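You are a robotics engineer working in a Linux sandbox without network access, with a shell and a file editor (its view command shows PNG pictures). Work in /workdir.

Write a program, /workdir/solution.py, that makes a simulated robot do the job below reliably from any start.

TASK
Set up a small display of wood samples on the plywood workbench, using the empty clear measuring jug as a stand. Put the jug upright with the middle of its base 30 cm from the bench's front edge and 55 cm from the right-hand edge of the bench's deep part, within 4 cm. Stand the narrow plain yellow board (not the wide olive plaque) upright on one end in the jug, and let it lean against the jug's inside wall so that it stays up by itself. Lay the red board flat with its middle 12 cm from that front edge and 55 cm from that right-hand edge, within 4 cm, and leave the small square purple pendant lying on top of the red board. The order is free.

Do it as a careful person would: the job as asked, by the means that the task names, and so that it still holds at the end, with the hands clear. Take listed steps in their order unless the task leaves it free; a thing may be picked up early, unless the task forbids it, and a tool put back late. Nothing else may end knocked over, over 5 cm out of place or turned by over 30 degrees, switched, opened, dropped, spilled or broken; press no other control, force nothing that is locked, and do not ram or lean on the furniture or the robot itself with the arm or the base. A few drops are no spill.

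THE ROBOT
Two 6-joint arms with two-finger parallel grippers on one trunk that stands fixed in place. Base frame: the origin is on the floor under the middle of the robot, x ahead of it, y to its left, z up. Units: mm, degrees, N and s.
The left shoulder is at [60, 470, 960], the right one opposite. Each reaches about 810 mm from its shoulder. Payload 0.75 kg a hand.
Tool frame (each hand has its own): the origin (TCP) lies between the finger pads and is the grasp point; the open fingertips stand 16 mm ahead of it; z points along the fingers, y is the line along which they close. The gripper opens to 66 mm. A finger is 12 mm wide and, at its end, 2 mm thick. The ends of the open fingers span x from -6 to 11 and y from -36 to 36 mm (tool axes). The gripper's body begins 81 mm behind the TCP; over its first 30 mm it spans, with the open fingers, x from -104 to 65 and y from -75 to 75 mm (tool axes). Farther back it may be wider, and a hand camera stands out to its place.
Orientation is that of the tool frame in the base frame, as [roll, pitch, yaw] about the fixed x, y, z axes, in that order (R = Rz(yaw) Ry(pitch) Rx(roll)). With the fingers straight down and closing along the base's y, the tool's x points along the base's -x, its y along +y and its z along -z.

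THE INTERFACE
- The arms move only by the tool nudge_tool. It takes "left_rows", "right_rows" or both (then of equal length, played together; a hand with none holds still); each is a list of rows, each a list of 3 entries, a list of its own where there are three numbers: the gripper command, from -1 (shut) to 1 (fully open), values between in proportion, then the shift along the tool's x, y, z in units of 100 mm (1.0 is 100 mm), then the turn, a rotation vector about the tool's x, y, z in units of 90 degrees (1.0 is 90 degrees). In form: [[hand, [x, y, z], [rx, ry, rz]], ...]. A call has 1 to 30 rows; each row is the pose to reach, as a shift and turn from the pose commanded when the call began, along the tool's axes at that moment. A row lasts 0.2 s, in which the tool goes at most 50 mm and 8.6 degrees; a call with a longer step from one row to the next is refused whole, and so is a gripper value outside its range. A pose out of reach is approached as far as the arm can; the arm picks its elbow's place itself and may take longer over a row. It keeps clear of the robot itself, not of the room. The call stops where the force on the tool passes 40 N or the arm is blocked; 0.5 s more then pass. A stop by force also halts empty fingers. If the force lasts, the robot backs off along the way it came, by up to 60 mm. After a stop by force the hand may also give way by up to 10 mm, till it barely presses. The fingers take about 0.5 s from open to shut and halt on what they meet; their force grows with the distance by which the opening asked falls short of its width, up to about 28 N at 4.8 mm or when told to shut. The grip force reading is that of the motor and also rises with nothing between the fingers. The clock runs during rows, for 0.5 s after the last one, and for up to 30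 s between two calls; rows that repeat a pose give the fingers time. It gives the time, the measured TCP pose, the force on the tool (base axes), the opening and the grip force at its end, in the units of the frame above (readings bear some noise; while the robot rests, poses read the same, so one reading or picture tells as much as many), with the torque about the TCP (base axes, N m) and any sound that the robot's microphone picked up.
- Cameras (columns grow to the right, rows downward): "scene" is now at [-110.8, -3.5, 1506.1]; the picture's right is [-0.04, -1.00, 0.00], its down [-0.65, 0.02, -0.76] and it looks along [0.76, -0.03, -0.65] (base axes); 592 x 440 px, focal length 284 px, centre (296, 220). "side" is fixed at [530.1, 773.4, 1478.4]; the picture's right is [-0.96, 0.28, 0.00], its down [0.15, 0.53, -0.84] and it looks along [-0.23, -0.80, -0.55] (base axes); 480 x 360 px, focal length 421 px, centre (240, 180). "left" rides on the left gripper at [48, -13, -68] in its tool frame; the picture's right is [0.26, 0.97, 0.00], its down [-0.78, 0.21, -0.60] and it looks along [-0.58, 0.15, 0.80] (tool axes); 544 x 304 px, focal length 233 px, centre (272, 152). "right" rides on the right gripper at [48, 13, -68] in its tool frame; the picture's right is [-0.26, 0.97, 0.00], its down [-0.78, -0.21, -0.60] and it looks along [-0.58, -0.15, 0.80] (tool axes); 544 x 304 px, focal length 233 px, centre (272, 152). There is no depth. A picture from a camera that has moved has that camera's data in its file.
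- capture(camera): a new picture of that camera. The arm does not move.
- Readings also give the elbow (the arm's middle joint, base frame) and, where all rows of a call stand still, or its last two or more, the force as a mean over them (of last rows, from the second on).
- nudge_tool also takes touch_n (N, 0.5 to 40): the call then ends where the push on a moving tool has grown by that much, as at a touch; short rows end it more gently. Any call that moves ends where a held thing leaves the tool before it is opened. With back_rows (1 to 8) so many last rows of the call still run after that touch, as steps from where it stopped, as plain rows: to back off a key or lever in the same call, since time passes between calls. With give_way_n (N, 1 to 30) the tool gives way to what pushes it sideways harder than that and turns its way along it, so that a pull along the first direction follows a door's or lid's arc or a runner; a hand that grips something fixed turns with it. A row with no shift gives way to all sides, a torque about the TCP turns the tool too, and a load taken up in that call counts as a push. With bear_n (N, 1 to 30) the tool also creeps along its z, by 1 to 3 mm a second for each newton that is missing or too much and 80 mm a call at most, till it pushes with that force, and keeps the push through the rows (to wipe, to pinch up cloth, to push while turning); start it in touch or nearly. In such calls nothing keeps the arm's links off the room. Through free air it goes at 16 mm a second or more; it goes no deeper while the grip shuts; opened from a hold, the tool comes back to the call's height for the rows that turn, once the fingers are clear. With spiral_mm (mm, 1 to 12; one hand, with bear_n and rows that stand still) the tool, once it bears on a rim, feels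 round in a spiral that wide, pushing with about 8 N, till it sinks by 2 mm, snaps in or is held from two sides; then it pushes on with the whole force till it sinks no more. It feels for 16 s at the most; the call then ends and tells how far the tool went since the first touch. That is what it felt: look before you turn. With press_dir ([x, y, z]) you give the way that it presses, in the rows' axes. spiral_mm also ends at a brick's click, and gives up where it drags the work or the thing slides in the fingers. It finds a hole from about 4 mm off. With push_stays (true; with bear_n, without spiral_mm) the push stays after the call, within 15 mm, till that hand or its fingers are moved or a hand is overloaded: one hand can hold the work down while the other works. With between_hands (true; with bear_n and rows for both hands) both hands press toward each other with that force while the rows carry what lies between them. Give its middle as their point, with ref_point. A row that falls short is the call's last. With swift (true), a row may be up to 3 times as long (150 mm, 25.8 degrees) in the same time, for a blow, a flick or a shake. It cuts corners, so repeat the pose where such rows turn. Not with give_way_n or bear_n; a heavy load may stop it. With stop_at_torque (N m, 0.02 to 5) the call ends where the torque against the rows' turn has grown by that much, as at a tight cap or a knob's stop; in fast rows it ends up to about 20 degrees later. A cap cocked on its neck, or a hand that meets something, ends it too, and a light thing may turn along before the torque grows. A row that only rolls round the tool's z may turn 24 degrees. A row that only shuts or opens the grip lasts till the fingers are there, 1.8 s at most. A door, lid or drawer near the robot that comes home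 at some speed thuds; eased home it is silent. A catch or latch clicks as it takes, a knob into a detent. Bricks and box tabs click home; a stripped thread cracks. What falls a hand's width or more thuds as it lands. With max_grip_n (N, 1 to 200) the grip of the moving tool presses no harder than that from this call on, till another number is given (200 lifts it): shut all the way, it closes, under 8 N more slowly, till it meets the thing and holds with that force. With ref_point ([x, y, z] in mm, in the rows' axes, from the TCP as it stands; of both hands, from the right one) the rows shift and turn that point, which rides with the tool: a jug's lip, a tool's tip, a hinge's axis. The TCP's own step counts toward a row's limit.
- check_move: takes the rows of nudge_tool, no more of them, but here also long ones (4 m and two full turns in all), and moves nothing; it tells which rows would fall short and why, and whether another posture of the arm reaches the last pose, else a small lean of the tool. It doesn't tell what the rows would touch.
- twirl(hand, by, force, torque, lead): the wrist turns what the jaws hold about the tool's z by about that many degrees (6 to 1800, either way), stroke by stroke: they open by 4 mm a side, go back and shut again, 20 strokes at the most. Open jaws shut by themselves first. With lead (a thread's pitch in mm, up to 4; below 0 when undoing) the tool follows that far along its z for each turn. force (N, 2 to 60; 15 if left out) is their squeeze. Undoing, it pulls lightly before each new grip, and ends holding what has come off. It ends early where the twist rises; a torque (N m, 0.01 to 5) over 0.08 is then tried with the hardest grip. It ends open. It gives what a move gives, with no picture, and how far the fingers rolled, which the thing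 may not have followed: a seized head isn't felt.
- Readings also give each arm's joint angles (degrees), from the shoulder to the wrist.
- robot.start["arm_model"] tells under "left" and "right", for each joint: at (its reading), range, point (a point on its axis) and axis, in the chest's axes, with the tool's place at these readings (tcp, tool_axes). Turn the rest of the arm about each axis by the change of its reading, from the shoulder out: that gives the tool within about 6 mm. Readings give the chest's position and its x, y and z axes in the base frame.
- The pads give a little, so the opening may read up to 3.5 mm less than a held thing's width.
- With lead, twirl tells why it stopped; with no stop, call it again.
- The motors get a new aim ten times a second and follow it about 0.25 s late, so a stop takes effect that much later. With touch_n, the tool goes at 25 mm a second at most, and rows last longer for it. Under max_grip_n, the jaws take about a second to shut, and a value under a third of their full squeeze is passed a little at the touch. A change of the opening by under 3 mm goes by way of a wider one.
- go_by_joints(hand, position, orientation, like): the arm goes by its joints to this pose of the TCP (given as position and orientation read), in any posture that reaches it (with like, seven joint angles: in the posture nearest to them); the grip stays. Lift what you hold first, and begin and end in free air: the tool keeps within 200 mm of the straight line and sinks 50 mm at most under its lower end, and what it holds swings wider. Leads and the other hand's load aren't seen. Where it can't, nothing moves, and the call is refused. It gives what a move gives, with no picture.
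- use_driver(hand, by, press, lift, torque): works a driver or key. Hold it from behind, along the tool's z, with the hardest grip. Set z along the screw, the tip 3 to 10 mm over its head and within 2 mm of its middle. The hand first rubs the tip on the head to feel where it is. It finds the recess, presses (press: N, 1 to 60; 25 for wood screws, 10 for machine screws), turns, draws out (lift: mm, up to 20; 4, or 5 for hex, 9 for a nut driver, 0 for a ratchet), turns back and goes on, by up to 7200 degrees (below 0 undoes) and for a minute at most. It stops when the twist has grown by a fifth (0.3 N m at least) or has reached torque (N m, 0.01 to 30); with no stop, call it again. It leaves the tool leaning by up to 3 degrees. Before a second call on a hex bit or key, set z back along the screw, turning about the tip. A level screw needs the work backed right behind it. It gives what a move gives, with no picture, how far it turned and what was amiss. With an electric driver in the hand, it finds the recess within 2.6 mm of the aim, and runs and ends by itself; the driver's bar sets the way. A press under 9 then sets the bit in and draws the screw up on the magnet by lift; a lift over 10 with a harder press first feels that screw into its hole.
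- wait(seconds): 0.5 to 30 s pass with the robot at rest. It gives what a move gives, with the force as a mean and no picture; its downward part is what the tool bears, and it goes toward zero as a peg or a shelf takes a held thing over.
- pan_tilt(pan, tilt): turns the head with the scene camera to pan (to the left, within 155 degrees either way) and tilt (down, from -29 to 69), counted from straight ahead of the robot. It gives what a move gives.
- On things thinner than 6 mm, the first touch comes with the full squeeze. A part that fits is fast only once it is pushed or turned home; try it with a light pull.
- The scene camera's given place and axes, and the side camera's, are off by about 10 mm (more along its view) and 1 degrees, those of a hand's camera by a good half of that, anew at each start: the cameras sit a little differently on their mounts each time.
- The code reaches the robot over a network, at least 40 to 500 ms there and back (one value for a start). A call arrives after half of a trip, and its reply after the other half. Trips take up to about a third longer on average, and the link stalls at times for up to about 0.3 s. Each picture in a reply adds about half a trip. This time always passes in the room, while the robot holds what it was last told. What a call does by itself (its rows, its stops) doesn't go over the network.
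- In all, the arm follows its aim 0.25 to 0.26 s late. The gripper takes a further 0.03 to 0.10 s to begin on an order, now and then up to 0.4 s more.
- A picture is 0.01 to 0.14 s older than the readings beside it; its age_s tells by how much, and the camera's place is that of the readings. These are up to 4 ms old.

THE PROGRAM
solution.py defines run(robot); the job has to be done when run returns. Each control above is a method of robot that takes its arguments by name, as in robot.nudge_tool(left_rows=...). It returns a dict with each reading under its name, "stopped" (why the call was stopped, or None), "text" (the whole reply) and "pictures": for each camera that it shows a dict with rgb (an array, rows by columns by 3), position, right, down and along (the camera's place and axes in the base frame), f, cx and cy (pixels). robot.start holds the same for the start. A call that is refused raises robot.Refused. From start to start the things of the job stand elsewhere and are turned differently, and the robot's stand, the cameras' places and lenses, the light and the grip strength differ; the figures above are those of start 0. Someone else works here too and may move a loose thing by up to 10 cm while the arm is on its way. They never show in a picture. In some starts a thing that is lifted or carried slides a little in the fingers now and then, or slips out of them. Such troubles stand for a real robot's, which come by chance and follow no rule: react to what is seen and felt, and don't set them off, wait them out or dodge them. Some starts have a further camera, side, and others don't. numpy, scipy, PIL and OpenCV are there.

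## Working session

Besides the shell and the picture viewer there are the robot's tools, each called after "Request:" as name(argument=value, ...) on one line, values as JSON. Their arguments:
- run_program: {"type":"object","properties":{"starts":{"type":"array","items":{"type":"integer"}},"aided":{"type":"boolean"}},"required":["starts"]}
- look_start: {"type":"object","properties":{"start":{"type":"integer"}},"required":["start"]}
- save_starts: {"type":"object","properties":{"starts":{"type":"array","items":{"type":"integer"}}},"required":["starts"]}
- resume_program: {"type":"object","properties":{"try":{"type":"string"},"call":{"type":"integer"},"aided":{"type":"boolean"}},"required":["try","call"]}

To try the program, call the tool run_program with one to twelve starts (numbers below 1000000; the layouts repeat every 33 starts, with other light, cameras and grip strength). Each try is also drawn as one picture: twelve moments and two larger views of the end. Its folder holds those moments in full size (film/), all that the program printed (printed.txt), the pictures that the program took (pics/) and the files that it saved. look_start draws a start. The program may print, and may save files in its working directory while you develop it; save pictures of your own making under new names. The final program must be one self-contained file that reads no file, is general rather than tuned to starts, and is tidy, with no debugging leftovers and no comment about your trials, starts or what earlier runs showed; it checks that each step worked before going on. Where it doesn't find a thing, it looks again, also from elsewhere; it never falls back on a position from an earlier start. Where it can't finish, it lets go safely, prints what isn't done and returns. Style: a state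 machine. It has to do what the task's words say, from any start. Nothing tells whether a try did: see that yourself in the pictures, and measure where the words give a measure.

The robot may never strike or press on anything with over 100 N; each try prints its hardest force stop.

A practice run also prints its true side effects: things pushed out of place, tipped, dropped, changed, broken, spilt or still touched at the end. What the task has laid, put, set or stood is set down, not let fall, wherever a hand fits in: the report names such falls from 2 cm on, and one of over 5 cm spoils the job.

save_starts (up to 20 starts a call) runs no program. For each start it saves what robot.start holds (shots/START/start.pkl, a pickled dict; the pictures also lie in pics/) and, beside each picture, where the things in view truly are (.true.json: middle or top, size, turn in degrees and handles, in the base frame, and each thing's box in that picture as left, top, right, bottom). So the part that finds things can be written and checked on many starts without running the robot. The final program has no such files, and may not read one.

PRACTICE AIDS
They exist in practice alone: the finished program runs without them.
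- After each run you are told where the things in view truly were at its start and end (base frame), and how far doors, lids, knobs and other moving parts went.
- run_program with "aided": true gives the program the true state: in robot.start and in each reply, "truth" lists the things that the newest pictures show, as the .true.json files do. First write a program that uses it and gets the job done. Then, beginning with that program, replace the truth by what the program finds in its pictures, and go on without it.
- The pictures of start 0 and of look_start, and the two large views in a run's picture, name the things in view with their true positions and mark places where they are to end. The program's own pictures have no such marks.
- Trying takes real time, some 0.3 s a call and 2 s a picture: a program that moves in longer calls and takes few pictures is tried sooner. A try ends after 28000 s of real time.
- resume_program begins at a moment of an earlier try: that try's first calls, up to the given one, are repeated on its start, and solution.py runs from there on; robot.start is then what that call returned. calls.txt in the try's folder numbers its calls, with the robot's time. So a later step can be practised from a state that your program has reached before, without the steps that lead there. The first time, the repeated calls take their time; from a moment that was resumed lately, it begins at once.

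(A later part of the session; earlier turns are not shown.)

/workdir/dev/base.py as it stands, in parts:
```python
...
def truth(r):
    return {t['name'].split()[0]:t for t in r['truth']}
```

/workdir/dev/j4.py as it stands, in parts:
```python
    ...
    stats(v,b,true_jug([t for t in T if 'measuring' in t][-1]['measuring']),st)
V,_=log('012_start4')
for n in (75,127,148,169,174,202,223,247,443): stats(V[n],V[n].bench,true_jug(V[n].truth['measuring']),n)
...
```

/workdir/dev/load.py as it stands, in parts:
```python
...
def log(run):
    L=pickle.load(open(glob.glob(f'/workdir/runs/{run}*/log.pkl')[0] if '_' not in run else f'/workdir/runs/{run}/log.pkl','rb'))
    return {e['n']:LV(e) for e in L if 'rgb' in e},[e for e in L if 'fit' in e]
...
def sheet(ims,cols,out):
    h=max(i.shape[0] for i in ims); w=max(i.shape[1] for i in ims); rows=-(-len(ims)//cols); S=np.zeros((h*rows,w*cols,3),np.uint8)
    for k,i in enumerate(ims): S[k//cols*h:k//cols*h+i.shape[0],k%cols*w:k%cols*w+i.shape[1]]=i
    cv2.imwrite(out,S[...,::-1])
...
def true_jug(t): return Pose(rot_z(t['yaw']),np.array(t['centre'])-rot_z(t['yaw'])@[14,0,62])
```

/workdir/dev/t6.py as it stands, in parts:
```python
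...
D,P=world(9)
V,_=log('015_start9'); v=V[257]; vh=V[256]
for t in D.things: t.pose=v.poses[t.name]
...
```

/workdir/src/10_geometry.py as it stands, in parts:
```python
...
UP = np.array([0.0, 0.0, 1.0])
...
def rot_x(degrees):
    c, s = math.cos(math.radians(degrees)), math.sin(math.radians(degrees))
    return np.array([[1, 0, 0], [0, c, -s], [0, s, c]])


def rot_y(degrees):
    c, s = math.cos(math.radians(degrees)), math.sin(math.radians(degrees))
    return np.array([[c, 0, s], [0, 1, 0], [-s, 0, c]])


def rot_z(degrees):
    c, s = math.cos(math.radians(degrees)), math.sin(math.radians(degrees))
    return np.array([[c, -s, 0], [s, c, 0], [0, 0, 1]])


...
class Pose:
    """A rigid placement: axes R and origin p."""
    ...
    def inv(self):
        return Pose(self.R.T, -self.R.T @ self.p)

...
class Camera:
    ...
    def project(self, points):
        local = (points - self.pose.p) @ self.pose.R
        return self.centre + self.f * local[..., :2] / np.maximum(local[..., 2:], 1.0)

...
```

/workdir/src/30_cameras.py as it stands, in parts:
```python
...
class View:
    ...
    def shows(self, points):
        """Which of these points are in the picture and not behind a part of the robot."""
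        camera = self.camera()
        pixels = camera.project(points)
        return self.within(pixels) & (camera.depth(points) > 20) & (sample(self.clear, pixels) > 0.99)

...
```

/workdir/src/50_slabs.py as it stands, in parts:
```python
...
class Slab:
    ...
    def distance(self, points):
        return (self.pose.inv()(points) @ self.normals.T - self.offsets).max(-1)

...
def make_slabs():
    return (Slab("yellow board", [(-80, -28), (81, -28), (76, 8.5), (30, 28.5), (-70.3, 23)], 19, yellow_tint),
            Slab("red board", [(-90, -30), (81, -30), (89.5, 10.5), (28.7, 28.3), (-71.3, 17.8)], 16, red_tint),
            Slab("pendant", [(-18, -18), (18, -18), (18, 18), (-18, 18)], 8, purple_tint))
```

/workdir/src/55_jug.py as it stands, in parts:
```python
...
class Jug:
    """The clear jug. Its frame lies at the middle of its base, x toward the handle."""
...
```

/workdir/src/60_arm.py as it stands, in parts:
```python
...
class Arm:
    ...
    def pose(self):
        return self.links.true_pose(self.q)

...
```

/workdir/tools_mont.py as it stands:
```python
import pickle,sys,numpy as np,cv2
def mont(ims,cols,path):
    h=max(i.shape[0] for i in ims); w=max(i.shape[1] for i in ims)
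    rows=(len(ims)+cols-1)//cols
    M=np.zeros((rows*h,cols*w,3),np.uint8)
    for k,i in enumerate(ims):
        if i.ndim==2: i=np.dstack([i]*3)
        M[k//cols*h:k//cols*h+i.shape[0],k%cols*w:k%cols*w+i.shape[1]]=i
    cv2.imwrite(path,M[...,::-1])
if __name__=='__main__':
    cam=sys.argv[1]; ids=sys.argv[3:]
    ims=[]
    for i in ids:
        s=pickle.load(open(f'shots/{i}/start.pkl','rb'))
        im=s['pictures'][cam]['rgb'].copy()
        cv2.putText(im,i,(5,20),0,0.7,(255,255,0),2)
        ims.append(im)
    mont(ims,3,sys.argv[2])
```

Request:
run_program(starts=[0,1,2,5,8,12], aided=true)

```text
start 0: the program ran to its end; ended at 685 s after 359 calls; force stops 0; side effects: none; picture: runs/016_start0/film.png
truly, at the start (base frame, mm): measuring jug middle [480.0, 256.0, 962.0], turned -90.0 degrees; workbench top [590.0, 263.0, 900.0], turned -90.0 degrees; yellow hardwood offcut middle [343.0, 71.0, 909.0], turned 56.0 degrees; red hardwood offcut middle [350.0, -268.0, 908.0], turned -154.0 degrees; purple pendant blank middle [349.0, 345.0, 904.0], turned -126.0 degrees
truly, at the end (base frame, mm): measuring jug middle [533.0, 158.0, 962.0], turned -55.0 degrees; workbench top [590.0, 263.0, 900.0], turned -90.0 degrees; yellow hardwood offcut middle [514.0, 158.0, 980.0], turned 100.0 degrees; red hardwood offcut middle [349.0, 167.0, 908.0], turned 92.0 degrees; purple pendant blank middle [349.0, 171.0, 920.0], turned -150.0 degrees; blue six-sided coaster middle [565.0, 630.0, 905.0], turned -75.0 degrees
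truly, parts that move: blue scale tare button slides from 0 (shut) to 2 (open) mm: -0 at the start, -0 to -0 on the way, -0 at the end; pink scale power button slides from 0 (shut) to 2 (open) mm: -0 at the start, -0 to -0 on the way, -0 at the end
, 158.0, 980.0] yaw 100.0 tilt 89
[185 t422] choose yellow board
   track yellow board 192 head 0.75 shift 8 vis 1.00 [521.7 162.3 973.7] yaw 88 up [-0.99, -0.13, 0.07] TRUE [514.0, 158.0, 980.0] yaw 100.0 tilt 89
[192 t437] choose red board
   plan red board right hold [-4.  -2.6 10.1] [0.21, 0.01, -0.98] goal [297.6  -5.9 907.8] yaw 90 up [0.0, 0.0, 1.0]
   STOP 212 stopped in row 10 (right hand): the held thing left the tool; the commanded pose is now the measured one [37.3, 13.2, 0.0, 94.1, 3.8, 80.9, 29.9]
carry: the right arm stopped in row 10 (right hand): the held thing left the tool; the commanded pose is now the measured one
[213 t472] recover red board
   track yellow board 218 head 0.75 shift 8 vis 1.00 [522.1 162.5 973.7] yaw 86 up [-0.99, -0.13, 0.07] TRUE [514.0, 158.0, 980.0] yaw 100.0 tilt 89
   track red board 218 head 0.84 shift 29 vis 1.00 [ 341.6 -254.3  907.8] yaw 21 up [-0.0, 0.0, 1.0] TRUE [349.0, -256.0, 908.0] yaw -160.0 tilt 0
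   watch: moved 218 ['red board']
[218 t481] choose red board
   plan red board right hold [-21.   -3.5  10. ] [-0.0, 0.0, -1.0] goal [297.6  -5.9 907.8] yaw 90 up [0.0, 0.0, 1.0]
   down 255 [-0.8  0.5  0.3] [4.4, 6.6, 4.7]
   track yellow board 263 head 0.73 shift 8 vis 1.00 [523.4 162.8 973.5] yaw 101 up [-0.99, -0.11, 0.1] TRUE [514.0, 158.0, 980.0] yaw 100.0 tilt 89
[263 t554] choose red board
   plan red board left hold [-1.9 -2.5 11.7] [-0.21, -0.01, -0.98] goal [346.1 164.5 907.8] yaw 90 up [0.0, 0.0, 1.0]
   down 304 [ 0.5  1.4 -1.4] [1.9, -1.8, 4.6]
   track yellow board 312 head 0.74 shift 9 vis 1.00 [523.2 162.8 973.1] yaw 93 up [-0.99, -0.12, 0.08] TRUE [514.0, 158.0, 980.0] yaw 100.0 tilt 89
[312 t617] choose pendant
   plan pendant left hold [-0.  3. 14.] [0.0, 0.0, -1.0] goal [346.4 170.2 919.8] yaw -15 up [0.0, 0.0, 1.0]
   track yellow board 336 head 0.78 shift 10 vis 1.00 [524.5 163.  971.7] yaw 93 up [-0.99, -0.12, 0.08] TRUE [514.0, 158.0, 980.0] yaw 100.0 tilt 89
   down 350 [ 0.8  0.7 -0.5] [1.9, -2.4, 9.4]
The display is set up.
END calls 359 t 684.9 setbacks 1 cpu 114
    jug [525.1 170.  899.8] yaw -57 up [-0.0, -0.0, 1.0] TRUE [525.0, 169.0, 900.0] yaw -55.0 tilt 0
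    yellow board [523.5 155.1 976.9] yaw 98 up [-0.99, -0.06, 0.13] TRUE [514.0, 158.0, 980.0] yaw 100.0 tilt 89
    red board [346.4 170.2 907.8] yaw 91 up [0.0, 0.0, 1.0] TRUE [349.0, 167.0, 908.0] yaw 92.0 tilt 0
    pendant [347.6 170.3 919.8] yaw -14 up [-0.0, 0.0, 1.0] TRUE [349.0, 171.0, 920.0] yaw -150.0 tilt 0

start 1: the program ran to its end; ended at 642 s after 283 calls; force stops 0; side effects: none; picture: runs/016_start1/film.png
truly, at the start (base frame, mm): measuring jug middle [480.0, 156.0, 962.0], turned -90.0 degrees; workbench top [590.0, 163.0, 900.0], turned -90.0 degrees; yellow hardwood offcut middle [350.0, -115.0, 909.0], turned -179.0 degrees; red hardwood offcut middle [566.0, -252.0, 908.0], turned 47.0 degrees; purple pendant blank middle [382.0, 263.0, 904.0], turned 164.0 degrees; blue six-sided coaster middle [565.0, 530.0, 905.0], turned -75.0 degrees; round amber coaster middle [555.0, 735.0, 905.0], turned -20.0 degrees
truly, at the end (base frame, mm): measuring jug middle [539.0, 57.0, 962.0], turned -55.0 degrees; workbench top [590.0, 163.0, 900.0], turned -90.0 degrees; yellow hardwood offcut middle [520.0, 58.0, 979.0], turned 89.0 degrees; red hardwood offcut middle [353.0, 62.0, 908.0], turned 82.0 degrees; purple pendant blank middle [351.0, 57.0, 920.0], turned 136.0 degrees; blue six-sided coaster middle [565.0, 530.0, 905.0], turned -75.0 degrees; round amber coaster middle [555.0, 735.0, 905.0], turned -20.0 degrees
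truly, parts that move: blue scale tare button slides from 0 (shut) to 2 (open) mm: -0 at the start, -0 to -0 on the way, -0 at the end; pink scale power button slides from 0 (shut) to 2 (open) mm: -0 at the start, -0 to -0 on the way, -0 at the end
[-0.5  2.9 -1.8] [17.8, -15.6, 1.7]
[118 t328] choose yellow board
   plan yellow board right hold [-63.   -2.3   8.5] [-0.0, 0.0, -1.0] goal [514.5  60.2 984.4] yaw 33 up [-0.97, -0.05, -0.22]
   down 162 [0.3 0.1 1.3] [1.6, 1.4, 5.9]
   track yellow board 166 hand 0.68 shift 10 vis 0.29 [517.8  58.1 975.2] yaw 20 up [-0.91, -0.01, -0.4] TRUE [520.0, 58.0, 979.0] yaw 89.0 tilt 90
   track yellow board 170 head 0.62 shift 9 vis 1.00 [526.4  55.6 977.5] yaw 72 up [-0.99, -0.07, -0.14] TRUE [520.0, 58.0, 979.0] yaw 89.0 tilt 90
[170 t426] choose red board
   plan red board right hold [-22.6  -3.5   9.6] [0.37, 0.02, -0.93] goal [351.1  62.4 907.9] yaw 80 up [0.0, 0.0, 1.0]
   confirm FAIL 178 0.04 [ 564.1 -252.5  907.9] yaw 45 up [-0.0, 0.0, 1.0] TRUE [629.0, -259.0, 908.0] yaw 45.0 tilt 0
approach: the red board is no longer where it was
[178 t451] recover red board
   track yellow board 183 head 0.60 shift 9 vis 1.00 [525.8  55.9 977.1] yaw 71 up [-0.99, -0.07, -0.15] TRUE [520.0, 58.0, 979.0] yaw 89.0 tilt 90
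   track red board 183 head 0.83 shift 67 vis 1.00 [ 631.1 -258.1  907.9] yaw 40 up [-0.0, 0.0, 1.0] TRUE [629.0, -259.0, 908.0] yaw 45.0 tilt 0
   watch: moved 183 ['red board']
[183 t466] choose red board
   plan red board right hold [-17.1  -3.3  12.6] [0.37, 0.02, -0.93] goal [351.1  62.4 907.9] yaw 80 up [0.0, 0.0, 1.0]
   down 226 [ 2.9 -0.8 -0. ] [1.4, 4.4, 6.0]
   track yellow board 234 head 0.59 shift 10 vis 1.00 [526.7  55.5 977.9] yaw 60 up [-0.98, -0.04, -0.17] TRUE [520.0, 58.0, 979.0] yaw 89.0 tilt 90
[234 t558] choose pendant
   plan pendant left hold [-0.  3. 14.] [0.0, 0.0, -1.0] goal [352.1  57.  919.9] yaw 0 up [0.0, 0.0, 1.0]
   track yellow board 258 head 0.62 shift 10 vis 1.00 [527.1  55.6 976.9] yaw 68 up [-0.99, -0.06, -0.15] TRUE [520.0, 58.0, 979.0] yaw 89.0 tilt 90
   down 274 [ 1.2 -1.6 -0.8] [1.3, 0.4, 6.4]
   track yellow board 283 head 0.62 shift 12 vis 1.00 [528.9  54.8 978. ] yaw 63 up [-0.99, -0.05, -0.15] TRUE [520.0, 58.0, 979.0] yaw 89.0 tilt 90
The display is set up.
END calls 283 t 641.8 setbacks 1 cpu 93
    jug [531.6  66.2 899.9] yaw -54 up [0.0, -0.0, 1.0] TRUE [531.0, 68.0, 900.0] yaw -55.0 tilt 0
    yellow board [517.8  58.1 975.2] yaw 20 up [-0.91, -0.01, -0.4] TRUE [520.0, 58.0, 979.0] yaw 89.0 tilt 90
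    red board [352.1  57.  907.9] yaw 79 up [-0.0, 0.0, 1.0] TRUE [353.0, 62.0, 908.0] yaw 82.0 tilt 0
    pendant [351.9  54.7 919.9] yaw 0 up [-0.0, 0.0, 1.0] TRUE [351.0, 57.0, 920.0] yaw 136.0 tilt 0

start 2: the program ran to its end; ended at 775 s after 326 calls; force stops 0; side effects: none; picture: runs/016_start2/film.png
truly, at the start (base frame, mm): measuring jug middle [480.0, 156.0, 962.0], turned -90.0 degrees; workbench top [590.0, 163.0, 900.0], turned -90.0 degrees; yellow hardwood offcut middle [584.0, -124.0, 909.0], turned -12.0 degrees; red hardwood offcut middle [390.0, -259.0, 908.0], turned -31.0 degrees; purple pendant blank middle [401.0, 321.0, 904.0], turned -100.0 degrees; blue six-sided coaster middle [565.0, 530.0, 905.0], turned -75.0 degrees; round amber coaster middle [555.0, 735.0, 905.0], turned -20.0 degrees
truly, at the end (base frame, mm): measuring jug middle [530.0, 51.0, 962.0], turned -63.0 degrees; workbench top [590.0, 163.0, 900.0], turned -90.0 degrees; yellow hardwood offcut middle [534.0, 62.0, 980.0], turned -168.0 degrees; red hardwood offcut middle [345.0, 63.0, 908.0], turned -98.0 degrees; purple pendant blank middle [348.0, 58.0, 920.0], turned -136.0 degrees; blue six-sided coaster middle [565.0, 530.0, 905.0], turned -75.0 degrees; round amber coaster middle [555.0, 735.0, 905.0], turned -20.0 degrees
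truly, parts that move: pink scale power button slides from 0 (shut) to 2 (open) mm: -0 at the start, -0 to -0 on the way, -0 at the end; blue scale tare button slides from 0 (shut) to 2 (open) mm: -0 at the start, -0 to -0 on the way, -0 at the end
it was
[87 t303] recover jug
   track jug 93 head 1.12 shift 71 vis 1.00 [552.5 182.5 899.1] yaw -85 up [0.0, 0.0, 1.0] TRUE [550.0, 176.0, 900.0] yaw -85.0 tilt 0
   watch: moved 93 ['jug']
[93 t317] choose jug
   plan jug left hold [  3.2 -48.8 116. ] [0.54, 0.17, -0.83] goal [532.9  70.2 899.1] yaw -80 up [0.0, 0.0, 1.0]
   down 131 [-1.9  1.2  1.2] [15.2, -14.4, 0.3]
[140 t396] choose yellow board
   plan yellow board right hold [-65.1  -2.4   7.4] [0.5, 0.01, -0.87] goal [523.8  57.3 983.6] yaw 73 up [-0.97, -0.05, -0.22]
   down 187 [-0.9 -0.7 -0.2] [2.7, 2.2, 6.6]
   track yellow board 194 head 0.90 shift 15 vis 1.00 [529.2  68.6 989.2] yaw -165 up [-0.98, -0.11, 0.13] TRUE [534.0, 62.0, 980.0] yaw -168.0 tilt 79
   watch: moved 194 ['yellow board']
[194 t507] choose yellow board
   plan yellow board left hold [-64.   -3.   13.5] [0.2, 0.16, -0.97] goal [362.  178.7 908.6] yaw -150 up [0.0, 0.0, 1.0]
approach: the straight way is out of reach
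[203 t546] recover yellow board
[207 t556] choose red board
   plan red board right hold [19.6 -1.3  9.6] [-0.37, -0.02, -0.93] goal [352.9  68.6 907.1] yaw -99 up [0.0, 0.0, 1.0]
   STOP 228 stopped in row 13 (right hand): the held thing left the tool; the commanded pose is now the measured one [34.3, 26.9, 0.0, 73.2, 12.3, 85.7, 85.4]
carry: the right arm stopped in row 13 (right hand): the held thing left the tool; the commanded pose is now the measured one
[229 t596] recover red board
   track red board 234 head 0.89 shift 52 vis 1.00 [ 415.7 -203.   907.1] yaw -42 up [-0.0, -0.0, 1.0] TRUE [406.0, -210.0, 908.0] yaw -40.0 tilt 0
   watch: moved 234 ['red board']
[234 t608] choose red board
   plan red board right hold [14.1 -1.6 12.6] [-0.37, -0.02, -0.93] goal [352.9  68.6 907.1] yaw -110 up [0.0, 0.0, 1.0]
   down 271 [-1.5 -0.4 -0.7] [1.9, 3.2, 5.5]
[279 t692] choose pendant
   plan pendant left hold [-0.  3. 14.] [0.0, 0.0, -1.0] goal [350.8  64.  919.1] yaw 0 up [0.0, 0.0, 1.0]
   down 317 [ 0.3 -0.3  0.1] [1.8, -1.8, 8.0]
The display is set up.
END calls 326 t 774.5 setbacks 3 cpu 118
    jug [533.1  72.9 899.1] yaw -67 up [0.0, 0.0, 1.0] TRUE [524.0, 63.0, 900.0] yaw -63.0 tilt 0
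    yellow board [544.   69.2 978.6] yaw -167 up [-0.95, -0.15, 0.28] TRUE [534.0, 62.0, 980.0] yaw -168.0 tilt 79
    red board [350.8  64.  907.1] yaw -100 up [0.0, -0.0, 1.0] TRUE [345.0, 63.0, 908.0] yaw -98.0 tilt 0
    pendant [351.3  63.4 919.1] yaw -1 up [-0.0, -0.0, 1.0] TRUE [348.0, 58.0, 920.0] yaw -136.0 tilt 0

start 5: the program ran to its end; ended at 547 s after 274 calls; force stops 0; side effects: none; picture: runs/016_start5/film.png
truly, at the start (base frame, mm): measuring jug middle [480.0, 56.0, 962.0], turned -90.0 degrees; workbench top [590.0, 62.0, 900.0], turned -90.0 degrees; yellow hardwood offcut middle [377.0, -207.0, 909.0], turned 9.0 degrees; red hardwood offcut middle [540.0, -340.0, 908.0], turned -155.0 degrees; purple pendant blank middle [364.0, 247.0, 904.0], turned -148.0 degrees; blue six-sided coaster middle [565.0, 430.0, 905.0], turned -75.0 degrees; round amber coaster middle [555.0, 635.0, 905.0], turned -20.0 degrees
truly, at the end (base frame, mm): measuring jug middle [529.0, -50.0, 962.0], turned -91.0 degrees; workbench top [590.0, 62.0, 900.0], turned -90.0 degrees; yellow hardwood offcut middle [528.0, -53.0, 979.0], turned 145.0 degrees; red hardwood offcut middle [345.0, -35.0, 908.0], turned -88.0 degrees; purple pendant blank middle [346.0, -38.0, 920.0], turned -180.0 degrees; blue six-sided coaster middle [565.0, 430.0, 905.0], turned -75.0 degrees; round amber coaster middle [555.0, 635.0, 905.0], turned -20.0 degrees
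truly, parts that move: blue scale tare button slides from 0 (shut) to 2 (open) mm: -0 at the start, -0 to -0 on the way, -0 at the end; pink scale power button slides from 0 (shut) to 2 (open) mm: -0 at the start, -0 to -0 on the way, -0 at the end
[79 t207] choose jug
   plan jug right hold [ 82.8   0.  102.5] [-0.81, 0.0, -0.59] goal [527.8 -28.9 899.6] yaw -90 up [0.0, 0.0, 1.0]
   down 117 [0.4 0.7 0.3] [5.7, 1.6, 5.6]
[125 t310] choose yellow board
   plan yellow board right hold [-64.7  -2.3   8.1] [0.37, 0.01, -0.93] goal [525.4 -45.2 984.1] yaw 93 up [-0.97, -0.05, -0.22]
   down 169 [-0.6  1.3  1.2] [-3.8, -4.3, 3.7]
   track yellow board 173 hand 0.81 shift 14 vis 0.27 [519.1 -56.2 982.7] yaw 113 up [-0.98, -0.1, -0.18] TRUE [528.0, -53.0, 979.0] yaw 145.0 tilt 90
   track yellow board 177 head 0.75 shift 14 vis 1.00 [516.  -43.2 984.4] yaw 158 up [-0.94, -0.26, -0.2] TRUE [528.0, -53.0, 979.0] yaw 145.0 tilt 90
[177 t395] choose red board
   plan red board right hold [-1.9 -2.5 11.7] [-0.21, -0.01, -0.98] goal [347.8 -30.5 907.6] yaw -89 up [0.0, 0.0, 1.0]
   track yellow board 194 head 0.83 shift 14 vis 1.00 [523.8 -43.8 987.1] yaw 40 up [-0.98, 0.16, -0.07] TRUE [528.0, -53.0, 979.0] yaw 145.0 tilt 90
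   watch: moved 194 ['yellow board']
   down 212 [-0.3  1.4 -0.8] [2.8, 2.6, 7.8]
   track yellow board 220 head 0.75 shift 8 vis 1.00 [516.2 -42.4 983.7] yaw 134 up [-0.99, -0.08, -0.15] TRUE [528.0, -53.0, 979.0] yaw 145.0 tilt 90
[220 t462] choose yellow board
   track yellow board 227 head 0.82 shift 8 vis 1.00 [535.7 -47.3 975.7] yaw 128 up [-1.0, -0.09, -0.03] TRUE [528.0, -53.0, 979.0] yaw 145.0 tilt 90
[227 t480] choose pendant
   plan pendant left hold [-0.  -0.9 16.6] [0.0, -0.37, -0.93] goal [347.1 -32.7 919.6] yaw 45 up [0.0, 0.0, 1.0]
   track yellow board 248 head 0.83 shift 9 vis 1.00 [536.1 -47.2 975.3] yaw 133 up [-0.99, -0.1, -0.03] TRUE [528.0, -53.0, 979.0] yaw 145.0 tilt 90
   down 265 [-1.6 -0.7 -0. ] [2.4, -3.7, 9.6]
The display is set up.
END calls 274 t 546.9 setbacks 0 cpu 78
    jug [528.8 -27.4 899.6] yaw -91 up [0.0, -0.0, 1.0] TRUE [529.0, -36.0, 900.0] yaw -91.0 tilt 0
    yellow board [529.  -47.5 980.2] yaw 147 up [-0.99, -0.1, 0.01] TRUE [528.0, -53.0, 979.0] yaw 145.0 tilt 90
    red board [347.1 -32.7 907.6] yaw -90 up [-0.0, -0.0, 1.0] TRUE [345.0, -35.0, 908.0] yaw -88.0 tilt 0
    pendant [344.9 -33.  919.6] yaw 46 up [0.0, -0.0, 1.0] TRUE [346.0, -38.0, 920.0] yaw -180.0 tilt 0

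start 8: the program ran to its end; ended at 585 s after 284 calls; force stops 0; side effects: none; picture: runs/016_start8/film.png
truly, at the start (base frame, mm): measuring jug middle [530.0, 156.0, 962.0], turned -90.0 degrees; workbench top [640.0, 163.0, 900.0], turned -90.0 degrees; yellow hardwood offcut middle [481.0, -128.0, 909.0], turned 117.0 degrees; red hardwood offcut middle [564.0, -363.0, 908.0], turned -129.0 degrees; purple pendant blank middle [435.0, 345.0, 904.0], turned 141.0 degrees; blue six-sided coaster middle [615.0, 530.0, 905.0], turned -75.0 degrees
truly, at the end (base frame, mm): measuring jug middle [585.0, 53.0, 962.0], turned -68.0 degrees; workbench top [640.0, 163.0, 900.0], turned -90.0 degrees; yellow hardwood offcut middle [569.0, 55.0, 979.0], turned 95.0 degrees; red hardwood offcut middle [393.0, 56.0, 908.0], turned -108.0 degrees; purple pendant blank middle [395.0, 56.0, 920.0], turned 106.0 degrees; blue six-sided coaster middle [615.0, 530.0, 905.0], turned -75.0 degrees
truly, parts that move: blue scale tare button slides from 0 (shut) to 2 (open) mm: -0 at the start, -0 to -0 on the way, -0 at the end; pink scale power button slides from 0 (shut) to 2 (open) mm: -0 at the start, -0 to -0 on the way, -0 at the end
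[82 t224] choose jug
   plan jug left hold [  3.  -48.9 116.5] [0.65, 0.18, -0.74] goal [578.5  65.5 899.4] yaw -70 up [0.0, 0.0, 1.0]
   down 121 [-1.7  0.3 -0.4] [16.5, -13.0, 4.4]
[130 t336] choose yellow board
   plan yellow board right hold [-64.   -2.3   8.6] [0.21, 0.01, -0.98] goal [564.1  58.1 983.9] yaw 43 up [-0.97, -0.05, -0.22]
   down 185 [-0.8  0.8  1.1] [4.3, 3.8, 4.4]
   track yellow board 189 hand 0.80 shift 14 vis 0.30 [576.5  58.  979.6] yaw 93 up [-0.99, -0.13, -0.06] TRUE [569.0, 55.0, 979.0] yaw 95.0 tilt 90
   track yellow board 193 head 0.60 shift 9 vis 1.00 [582.8  56.5 973.2] yaw 103 up [-0.99, -0.13, -0.08] TRUE [569.0, 55.0, 979.0] yaw 95.0 tilt 90
[193 t443] choose red board
   plan red board right hold [20.1 -1.3  8.9] [-0.5, -0.03, -0.87] goal [398.5  65.5 907.4] yaw -100 up [0.0, 0.0, 1.0]
   track yellow board 212 head 0.60 shift 9 vis 1.00 [582.7  56.5 973.4] yaw 99 up [-0.99, -0.13, -0.09] TRUE [569.0, 55.0, 979.0] yaw 95.0 tilt 90
   down 229 [-0.4 -2.3 -0.3] [3.0, 3.3, 4.1]
   track yellow board 237 head 0.56 shift 9 vis 1.00 [581.8  56.7 972.8] yaw 109 up [-0.99, -0.15, -0.07] TRUE [569.0, 55.0, 979.0] yaw 95.0 tilt 90
[237 t514] choose pendant
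   plan pendant left hold [-4.  -0.  14.1] [0.21, 0.0, -0.98] goal [398.7  63.8 919.4] yaw -30 up [0.0, 0.0, 1.0]
   track yellow board 261 head 0.57 shift 10 vis 1.00 [582.8  56.5 972.7] yaw 103 up [-0.99, -0.14, -0.08] TRUE [569.0, 55.0, 979.0] yaw 95.0 tilt 90
   down 275 [-1.  -0.3 -0.1] [1.8, -1.9, 7.8]
   track yellow board 284 head 0.58 shift 9 vis 1.00 [582.7  56.6 972.9] yaw 105 up [-0.99, -0.14, -0.08] TRUE [569.0, 55.0, 979.0] yaw 95.0 tilt 90
The display is set up.
END calls 284 t 584.8 setbacks 0 cpu 96
    jug [580.   67.  899.4] yaw -68 up [0.0, -0.0, 1.0] TRUE [580.0, 66.0, 900.0] yaw -68.0 tilt 0
    yellow board [576.5  58.  979.6] yaw 93 up [-0.99, -0.13, -0.06] TRUE [569.0, 55.0, 979.0] yaw 95.0 tilt 90
    red board [398.7  63.8 907.4] yaw -110 up [-0.0, 0.0, 1.0] TRUE [393.0, 56.0, 908.0] yaw -108.0 tilt 0
    pendant [394.7  57.5 919.4] yaw -29 up [0.0, -0.0, 1.0] TRUE [395.0, 56.0, 920.0] yaw 106.0 tilt 0

start 12: the program ran to its end; ended at 688 s after 285 calls; force stops 0; side effects: none; picture: runs/016_start12/film.png
truly, at the start (base frame, mm): measuring jug middle [480.0, 56.0, 962.0], turned -90.0 degrees; workbench top [590.0, 63.0, 900.0], turned -90.0 degrees; yellow hardwood offcut middle [354.0, -178.0, 909.0], turned -153.0 degrees; red hardwood offcut middle [415.0, -346.0, 908.0], turned -158.0 degrees; purple pendant blank middle [349.0, 186.0, 904.0], turned 47.0 degrees; blue six-sided coaster middle [565.0, 430.0, 905.0], turned -75.0 degrees; round amber coaster middle [555.0, 635.0, 905.0], turned -20.0 degrees
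truly, at the end (base frame, mm): measuring jug middle [531.0, -50.0, 962.0], turned -91.0 degrees; workbench top [590.0, 63.0, 900.0], turned -90.0 degrees; yellow hardwood offcut middle [540.0, -41.0, 979.0], turned 131.0 degrees; red hardwood offcut middle [346.0, -35.0, 908.0], turned -88.0 degrees; purple pendant blank middle [349.0, -40.0, 920.0], turned 60.0 degrees; blue six-sided coaster middle [565.0, 430.0, 905.0], turned -75.0 degrees; round amber coaster middle [555.0, 635.0, 905.0], turned -20.0 degrees
truly, parts that move: blue scale tare button slides from 0 (shut) to 2 (open) mm: -0 at the start, -0 to -0 on the way, -0 at the end; pink scale power button slides from 0 (shut) to 2 (open) mm: -0 at the start, -0 to -0 on the way, -0 at the end
376] choose yellow board
   plan yellow board right hold [-58.1  -2.2  10.2] [0.21, 0.01, -0.98] goal [543.9 -26.6 984.5] yaw -163 up [-0.97, -0.05, 0.22]
   down 171 [-1.2  0.1 -1.5] [1.0, 1.3, 4.8]
   track yellow board 175 hand 0.98 shift 17 vis 1.00 [540.5 -41.  976.4] yaw 131 up [-0.97, -0.23, 0.0] TRUE [540.0, -41.0, 979.0] yaw 131.0 tilt 90
   track yellow board 179 head 0.82 shift 10 vis 1.00 [549.3 -43.6 972.8] yaw 123 up [-0.98, -0.19, -0.03] TRUE [540.0, -41.0, 979.0] yaw 131.0 tilt 90
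[179 t490] choose red board
   plan red board right hold [-1.9 -2.5 11.7] [-0.21, -0.01, -0.98] goal [347.5 -36.5 908. ] yaw -90 up [0.0, 0.0, 1.0]
   confirm FAIL 189 0.19 [ 412.4 -350.1  908. ] yaw -160 up [0.0, -0.0, 1.0] TRUE [461.0, -291.0, 908.0] yaw -159.0 tilt 0
approach: the red board is no longer where it was
[189 t510] recover red board
   track red board 193 head 0.92 shift 73 vis 1.00 [ 460.1 -294.9  908. ] yaw -161 up [0.0, -0.0, 1.0] TRUE [461.0, -291.0, 908.0] yaw -159.0 tilt 0
   watch: moved 193 ['red board']
[193 t519] choose red board
   plan red board right hold [12.  -1.7 10. ] [-0.0, 0.0, -1.0] goal [347.5 -36.5 908. ] yaw -100 up [0.0, 0.0, 1.0]
   track yellow board 212 head 0.81 shift 9 vis 1.00 [548.2 -43.6 973.6] yaw 124 up [-0.98, -0.19, -0.03] TRUE [540.0, -41.0, 979.0] yaw 131.0 tilt 90
   down 233 [-0.6  0.2 -0.5] [3.7, 5.8, 5.3]
   track yellow board 241 head 0.82 shift 8 vis 1.00 [547.7 -43.5 973.5] yaw 126 up [-0.98, -0.19, -0.03] TRUE [540.0, -41.0, 979.0] yaw 131.0 tilt 90
[241 t605] choose pendant
   plan pendant left hold [-0.  -0.9 16.6] [0.0, -0.37, -0.93] goal [346.5 -41.  920. ] yaw 15 up [0.0, 0.0, 1.0]
   track yellow board 263 head 0.84 shift 10 vis 1.00 [548.9 -43.5 972.6] yaw 125 up [-0.98, -0.2, -0.03] TRUE [540.0, -41.0, 979.0] yaw 131.0 tilt 90
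   down 276 [ 0.2  1.1 -1. ] [2.1, -4.8, 7.9]
   track yellow board 285 head 0.82 shift 10 vis 1.00 [549.3 -43.6 972.8] yaw 121 up [-0.98, -0.18, -0.04] TRUE [540.0, -41.0, 979.0] yaw 131.0 tilt 90
The display is set up.
END calls 285 t 686.8 setbacks 1 cpu 99
    jug [528.3 -35.9 900. ] yaw -92 up [0.0, -0.0, 1.0] TRUE [531.0, -36.0, 900.0] yaw -91.0 tilt 0
    yellow board [540.5 -41.  976.4] yaw 131 up [-0.97, -0.23, 0.0] TRUE [540.0, -41.0, 979.0] yaw 131.0 tilt 90
    red board [346.5 -41.  908. ] yaw -90 up [0.0, -0.0, 1.0] TRUE [346.0, -35.0, 908.0] yaw -88.0 tilt 0
    pendant [346.1 -40.  920. ] yaw 15 up [0.0, -0.0, 1.0] TRUE [349.0, -40.0, 920.0] yaw 60.0 tilt 0
```

```bash
cd /workdir; ls runs/016_start1 runs/016_start1/film; grep -h "^    yellow" runs/01[25]*/printed.txt; cat > /tmp/q.py <<'E'
exec(open('dev/load.py').read())
for run in ('016_start0','016_start1','016_start2','016_start5','016_start8','016_start12'):
    V,_=log(run); print(run); last=None
    for n,v in V.items():
        t=v.truth.get('yellow')
        if t and t['centre'][2]>960 and (t['centre'],t['yaw'],t['tilt'])!=last:
            last=(t['centre'],t['yaw'],t['tilt']); j=true_jug(v.truth['measuring'])
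            e=v.tool@v.hold.inv() if v.eye.links and v.e['load'] else None
            print(' ',n,v.e['load'],(np.array(t['centre'])-j.p).round(),t['yaw'],t['tilt'],'jug',j.p.round(), '' if e is None else e.R[2].round(2))
print(t)
E
python /tmp/q.py
```

```text
runs/016_start1:
calls.txt
film
film.png
log.pkl
pics
printed.txt
solution.py

runs/016_start1/film:
00_0s.png
01_41s.png
02_100s.png
03_158s.png
04_238s.png
05_264s.png
06_363s.png
07_461s.png
08_510s.png
09_558s.png
10_610s.png
11_642s.png
    yellow board [540.7 -59.7 976.8] yaw 120 up [-0.97, -0.23, -0.03] TRUE [539.0, -62.0, 979.0] yaw 119.0 tilt 90
    yellow board [531.  -44.  976.6] yaw 174 up [-0.99, -0.12, 0.04] TRUE [533.0, -53.0, 980.0] yaw 159.0 tilt 90
    yellow board [577.7 -16.4 977.3] yaw 128 up [-0.99, -0.15, -0.0] TRUE [580.0, -17.0, 979.0] yaw 130.0 tilt 90
    yellow board [522.9 161.9 972.5] yaw 39 up [-0.98, -0.18, 0.02] TRUE [519.0, 162.0, 979.0] yaw 34.0 tilt 90
    yellow board [531.2 -63.9 980.5] yaw 155 up [-1.0, -0.08, 0.01] TRUE [530.0, -56.0, 979.0] yaw 148.0 tilt 90
016_start0
  151 yellow board [-18.  -9. 222.] 40.0 102 jug [526. 169. 900.] [-0.98 -0.05 -0.22]
  162 yellow board [-19. -10. 167.] 39.0 103 jug [526. 169. 900.] [-0.97 -0.05 -0.22]
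  168 yellow board [-19. -11. 110.] 37.0 103 jug [526. 169. 900.] [-0.97 -0.04 -0.22]
  181 None [-11. -11.  80.] 100.0 89 jug [525. 169. 900.] 
016_start1
  143 yellow board [-20.  -5. 218.] 32.0 104 jug [531.  69. 900.] [-0.97 -0.06 -0.22]
  149 yellow board [-21.  -5. 164.] 32.0 104 jug [531.  69. 900.] [-0.97 -0.06 -0.22]
  153 yellow board [-20.  -7. 107.] 31.0 104 jug [531.  69. 900.] [-0.97 -0.06 -0.23]
  166 None [-11. -10.  79.] 89.0 90 jug [531.  68. 900.] 
016_start2
  165 yellow board [-13. -18. 226.] 70.0 104 jug [529.  65. 900.] [-0.97 -0.04 -0.23]
  174 yellow board [-12. -19. 164.] 84.0 99 jug [529.  65. 900.] [-0.97 -0.05 -0.22]
  178 yellow board [-13. -19. 107.] 80.0 99 jug [529.  65. 900.] [-0.97 -0.04 -0.22]
  191 None [10. -1. 80.] -168.0 79 jug [524.  63. 900.] 
016_start5
  148 yellow board [ -2. -19. 221.] 88.0 104 jug [529. -36. 900.] [-0.98 -0.04 -0.21]
  155 yellow board [ -5. -21. 166.] 94.0 101 jug [529. -36. 900.] [-0.97 -0.06 -0.23]
  160 yellow board [ -5. -19. 108.] 92.0 102 jug [529. -36. 900.] [-0.97 -0.06 -0.23]
  173 None [ -1. -17.  79.] 145.0 90 jug [529. -36. 900.] 
016_start8
  159 yellow board [-18.  -8. 223.] 40.0 104 jug [580.  66. 900.] [-0.97 -0.06 -0.22]
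  171 yellow board [-18. -11. 162.] 39.0 104 jug [580.  66. 900.] [-0.97 -0.05 -0.22]
  177 yellow board [-18. -10. 108.] 41.0 105 jug [580.  66. 900.] [-0.97 -0.06 -0.23]
  189 None [-11. -11.  79.] 95.0 90 jug [580.  66. 900.] 
016_start12
  152 yellow board [ 12.  11. 225.] -163.0 78 jug [530. -36. 900.] [-0.97 -0.05  0.23]
  159 yellow board [ 14.  10. 171.] -163.0 77 jug [530. -36. 900.] [-0.97 -0.05  0.22]
  163 yellow board [ 14.  10. 112.] -162.0 78 jug [530. -36. 900.] [-0.97 -0.05  0.22]
  175 None [ 9. -5. 79.] 131.0 90 jug [531. -36. 900.] 
{'name': 'yellow hardwood offcut', 'centre': [540.0, -41.0, 979.0], 'size': [160.0, 56.0, 19.0], 'yaw': 131.0, 'tilt': 90, 'foot_top_z': [895.0, 1063.0], 'n': 285}
```

View /workdir/runs/016_start1/film.png

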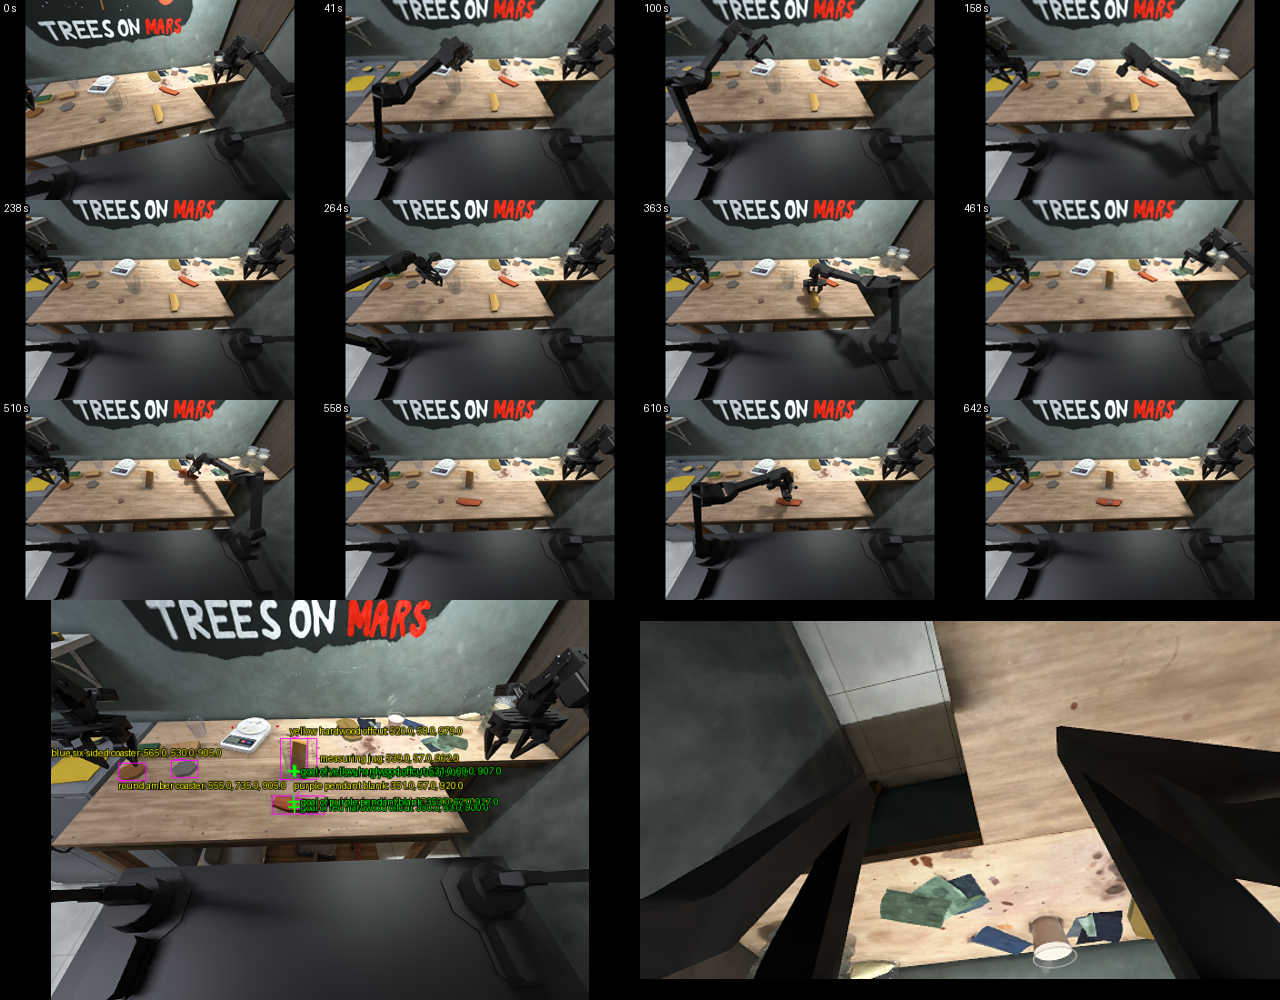

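```bash
cd /workdir && cat > /tmp/q.py <<'E'
exec(open('dev/load.py').read())
ims=[]
for run in ('012_start4','015_start3','015_start7','015_start9','015_start10','016_start0','016_start1','016_start2','016_start5','016_start8','016_start12'):
    V,_=log(run); v=V[max(V)]; t=v.truth['yellow']; j=true_jug(v.truth['measuring']); J=Jug(); J.pose=j; Y=make_slabs()[0]
    ext=t['foot_top_z'][1]-t['foot_top_z'][0]
    out=[]
    for th in (7.8,10,12,14,16):
        R=rot_z(t['yaw'])@rot_y(90-th)@rot_x(90); R=R if R[2,1]<0 else R@rot_x(180)
        pts=Pose(R,t['centre'])(Y.skin); hi=pts[pts[:,2]>915]
        out.append(f'{th}: wall {J.distance(hi).min():.1f} low {pts[:,2].min()-900:.1f} ext {160*math.cos(math.radians(th))+56*math.sin(math.radians(th)):.1f}')
    print(run,t['tilt'],t['foot_top_z'],ext,' | '.join(out))
    for n,w in V.items():
        if w.eye.links and not w.e['load'] and w.truth['yellow']['centre'][2]>960 and w.shows(np.array([t['centre']])+np.outer([-70,0,60],UP)).all():
            c=w.cam.project(np.array(t['centre'],float)); s=w.cam.f/np.linalg.norm(w.cam.pose.p-t['centre'])
            if s>.75:
                M=cv2.getRotationMatrix2D(tuple(c),0,1.9/s); M[:,2]+=190-c
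                im=cv2.warpAffine(w.rgb,M,(380,380),flags=cv2.INTER_CUBIC); cv2.putText(im,f'{run} {n}',(5,18),0,.6,(0,255,255),2); ims.append(im)
print(len(ims)); sheet(ims[::max(1,len(ims)//15)][:15],5,'v/a.png')
E
python /tmp/q.py
```

```text
012_start4 90 [895.0, 1063.0] 168.0 7.8: wall 5.0 low 2.5 ext 166.1 | 10: wall 4.2 low 2.7 ext 167.3 | 12: wall 2.5 low 2.9 ext 168.1 | 14: wall 0.8 low 3.2 ext 168.8 | 16: wall -0.8 low 3.6 ext 169.2
015_start3 90 [896.0, 1063.0] 167.0 7.8: wall 0.9 low 2.5 ext 166.1 | 10: wall 0.9 low 2.7 ext 167.3 | 12: wall -0.5 low 2.9 ext 168.1 | 14: wall -1.1 low 3.2 ext 168.8 | 16: wall -1.2 low 3.6 ext 169.2
015_start7 90 [895.0, 1063.0] 168.0 7.8: wall 2.7 low 2.5 ext 166.1 | 10: wall 2.0 low 2.7 ext 167.3 | 12: wall 0.5 low 2.9 ext 168.1 | 14: wall -0.9 low 3.2 ext 168.8 | 16: wall -1.1 low 3.6 ext 169.2
015_start9 90 [896.0, 1063.0] 167.0 7.8: wall 0.1 low 2.5 ext 166.1 | 10: wall -1.2 low 2.7 ext 167.3 | 12: wall -1.1 low 2.9 ext 168.1 | 14: wall -1.2 low 3.2 ext 168.8 | 16: wall -1.0 low 3.6 ext 169.2
015_start10 90 [897.0, 1063.0] 166.0 7.8: wall -0.1 low 3.5 ext 166.1 | 10: wall -1.0 low 3.7 ext 167.3 | 12: wall -1.0 low 3.9 ext 168.1 | 14: wall -1.1 low 4.2 ext 168.8 | 16: wall -1.2 low 4.6 ext 169.2
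016_start0 89 [896.0, 1063.0] 167.0 7.8: wall 0.6 low 3.5 ext 166.1 | 10: wall 0.6 low 3.7 ext 167.3 | 12: wall -1.0 low 3.9 ext 168.1 | 14: wall -1.0 low 4.2 ext 168.8 | 16: wall -1.1 low 4.6 ext 169.2
016_start1 90 [896.0, 1063.0] 167.0 7.8: wall 0.5 low 2.5 ext 166.1 | 10: wall 0.6 low 2.7 ext 167.3 | 12: wall -0.8 low 2.9 ext 168.1 | 14: wall -1.1 low 3.2 ext 168.8 | 16: wall -0.9 low 3.6 ext 169.2
016_start2 79 [896.0, 1063.0] 167.0 7.8: wall 4.5 low 3.5 ext 166.1 | 10: wall 3.9 low 3.7 ext 167.3 | 12: wall 2.3 low 3.9 ext 168.1 | 14: wall 0.6 low 4.2 ext 168.8 | 16: wall -1.0 low 4.6 ext 169.2
016_start5 90 [896.0, 1062.0] 166.0 7.8: wall 0.0 low 2.5 ext 166.1 | 10: wall -1.1 low 2.7 ext 167.3 | 12: wall -1.2 low 2.9 ext 168.1 | 14: wall -1.0 low 3.2 ext 168.8 | 16: wall -1.1 low 3.6 ext 169.2
016_start8 90 [896.0, 1063.0] 167.0 7.8: wall 0.6 low 2.5 ext 166.1 | 10: wall 0.8 low 2.7 ext 167.3 | 12: wall -0.6 low 2.9 ext 168.1 | 14: wall -1.1 low 3.2 ext 168.8 | 16: wall -1.1 low 3.6 ext 169.2
016_start12 90 [895.0, 1063.0] 168.0 7.8: wall 4.8 low 2.5 ext 166.1 | 10: wall 4.2 low 2.7 ext 167.3 | 12: wall 2.5 low 2.9 ext 168.1 | 14: wall 0.9 low 3.2 ext 168.8 | 16: wall -0.7 low 3.6 ext 169.2
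30
```

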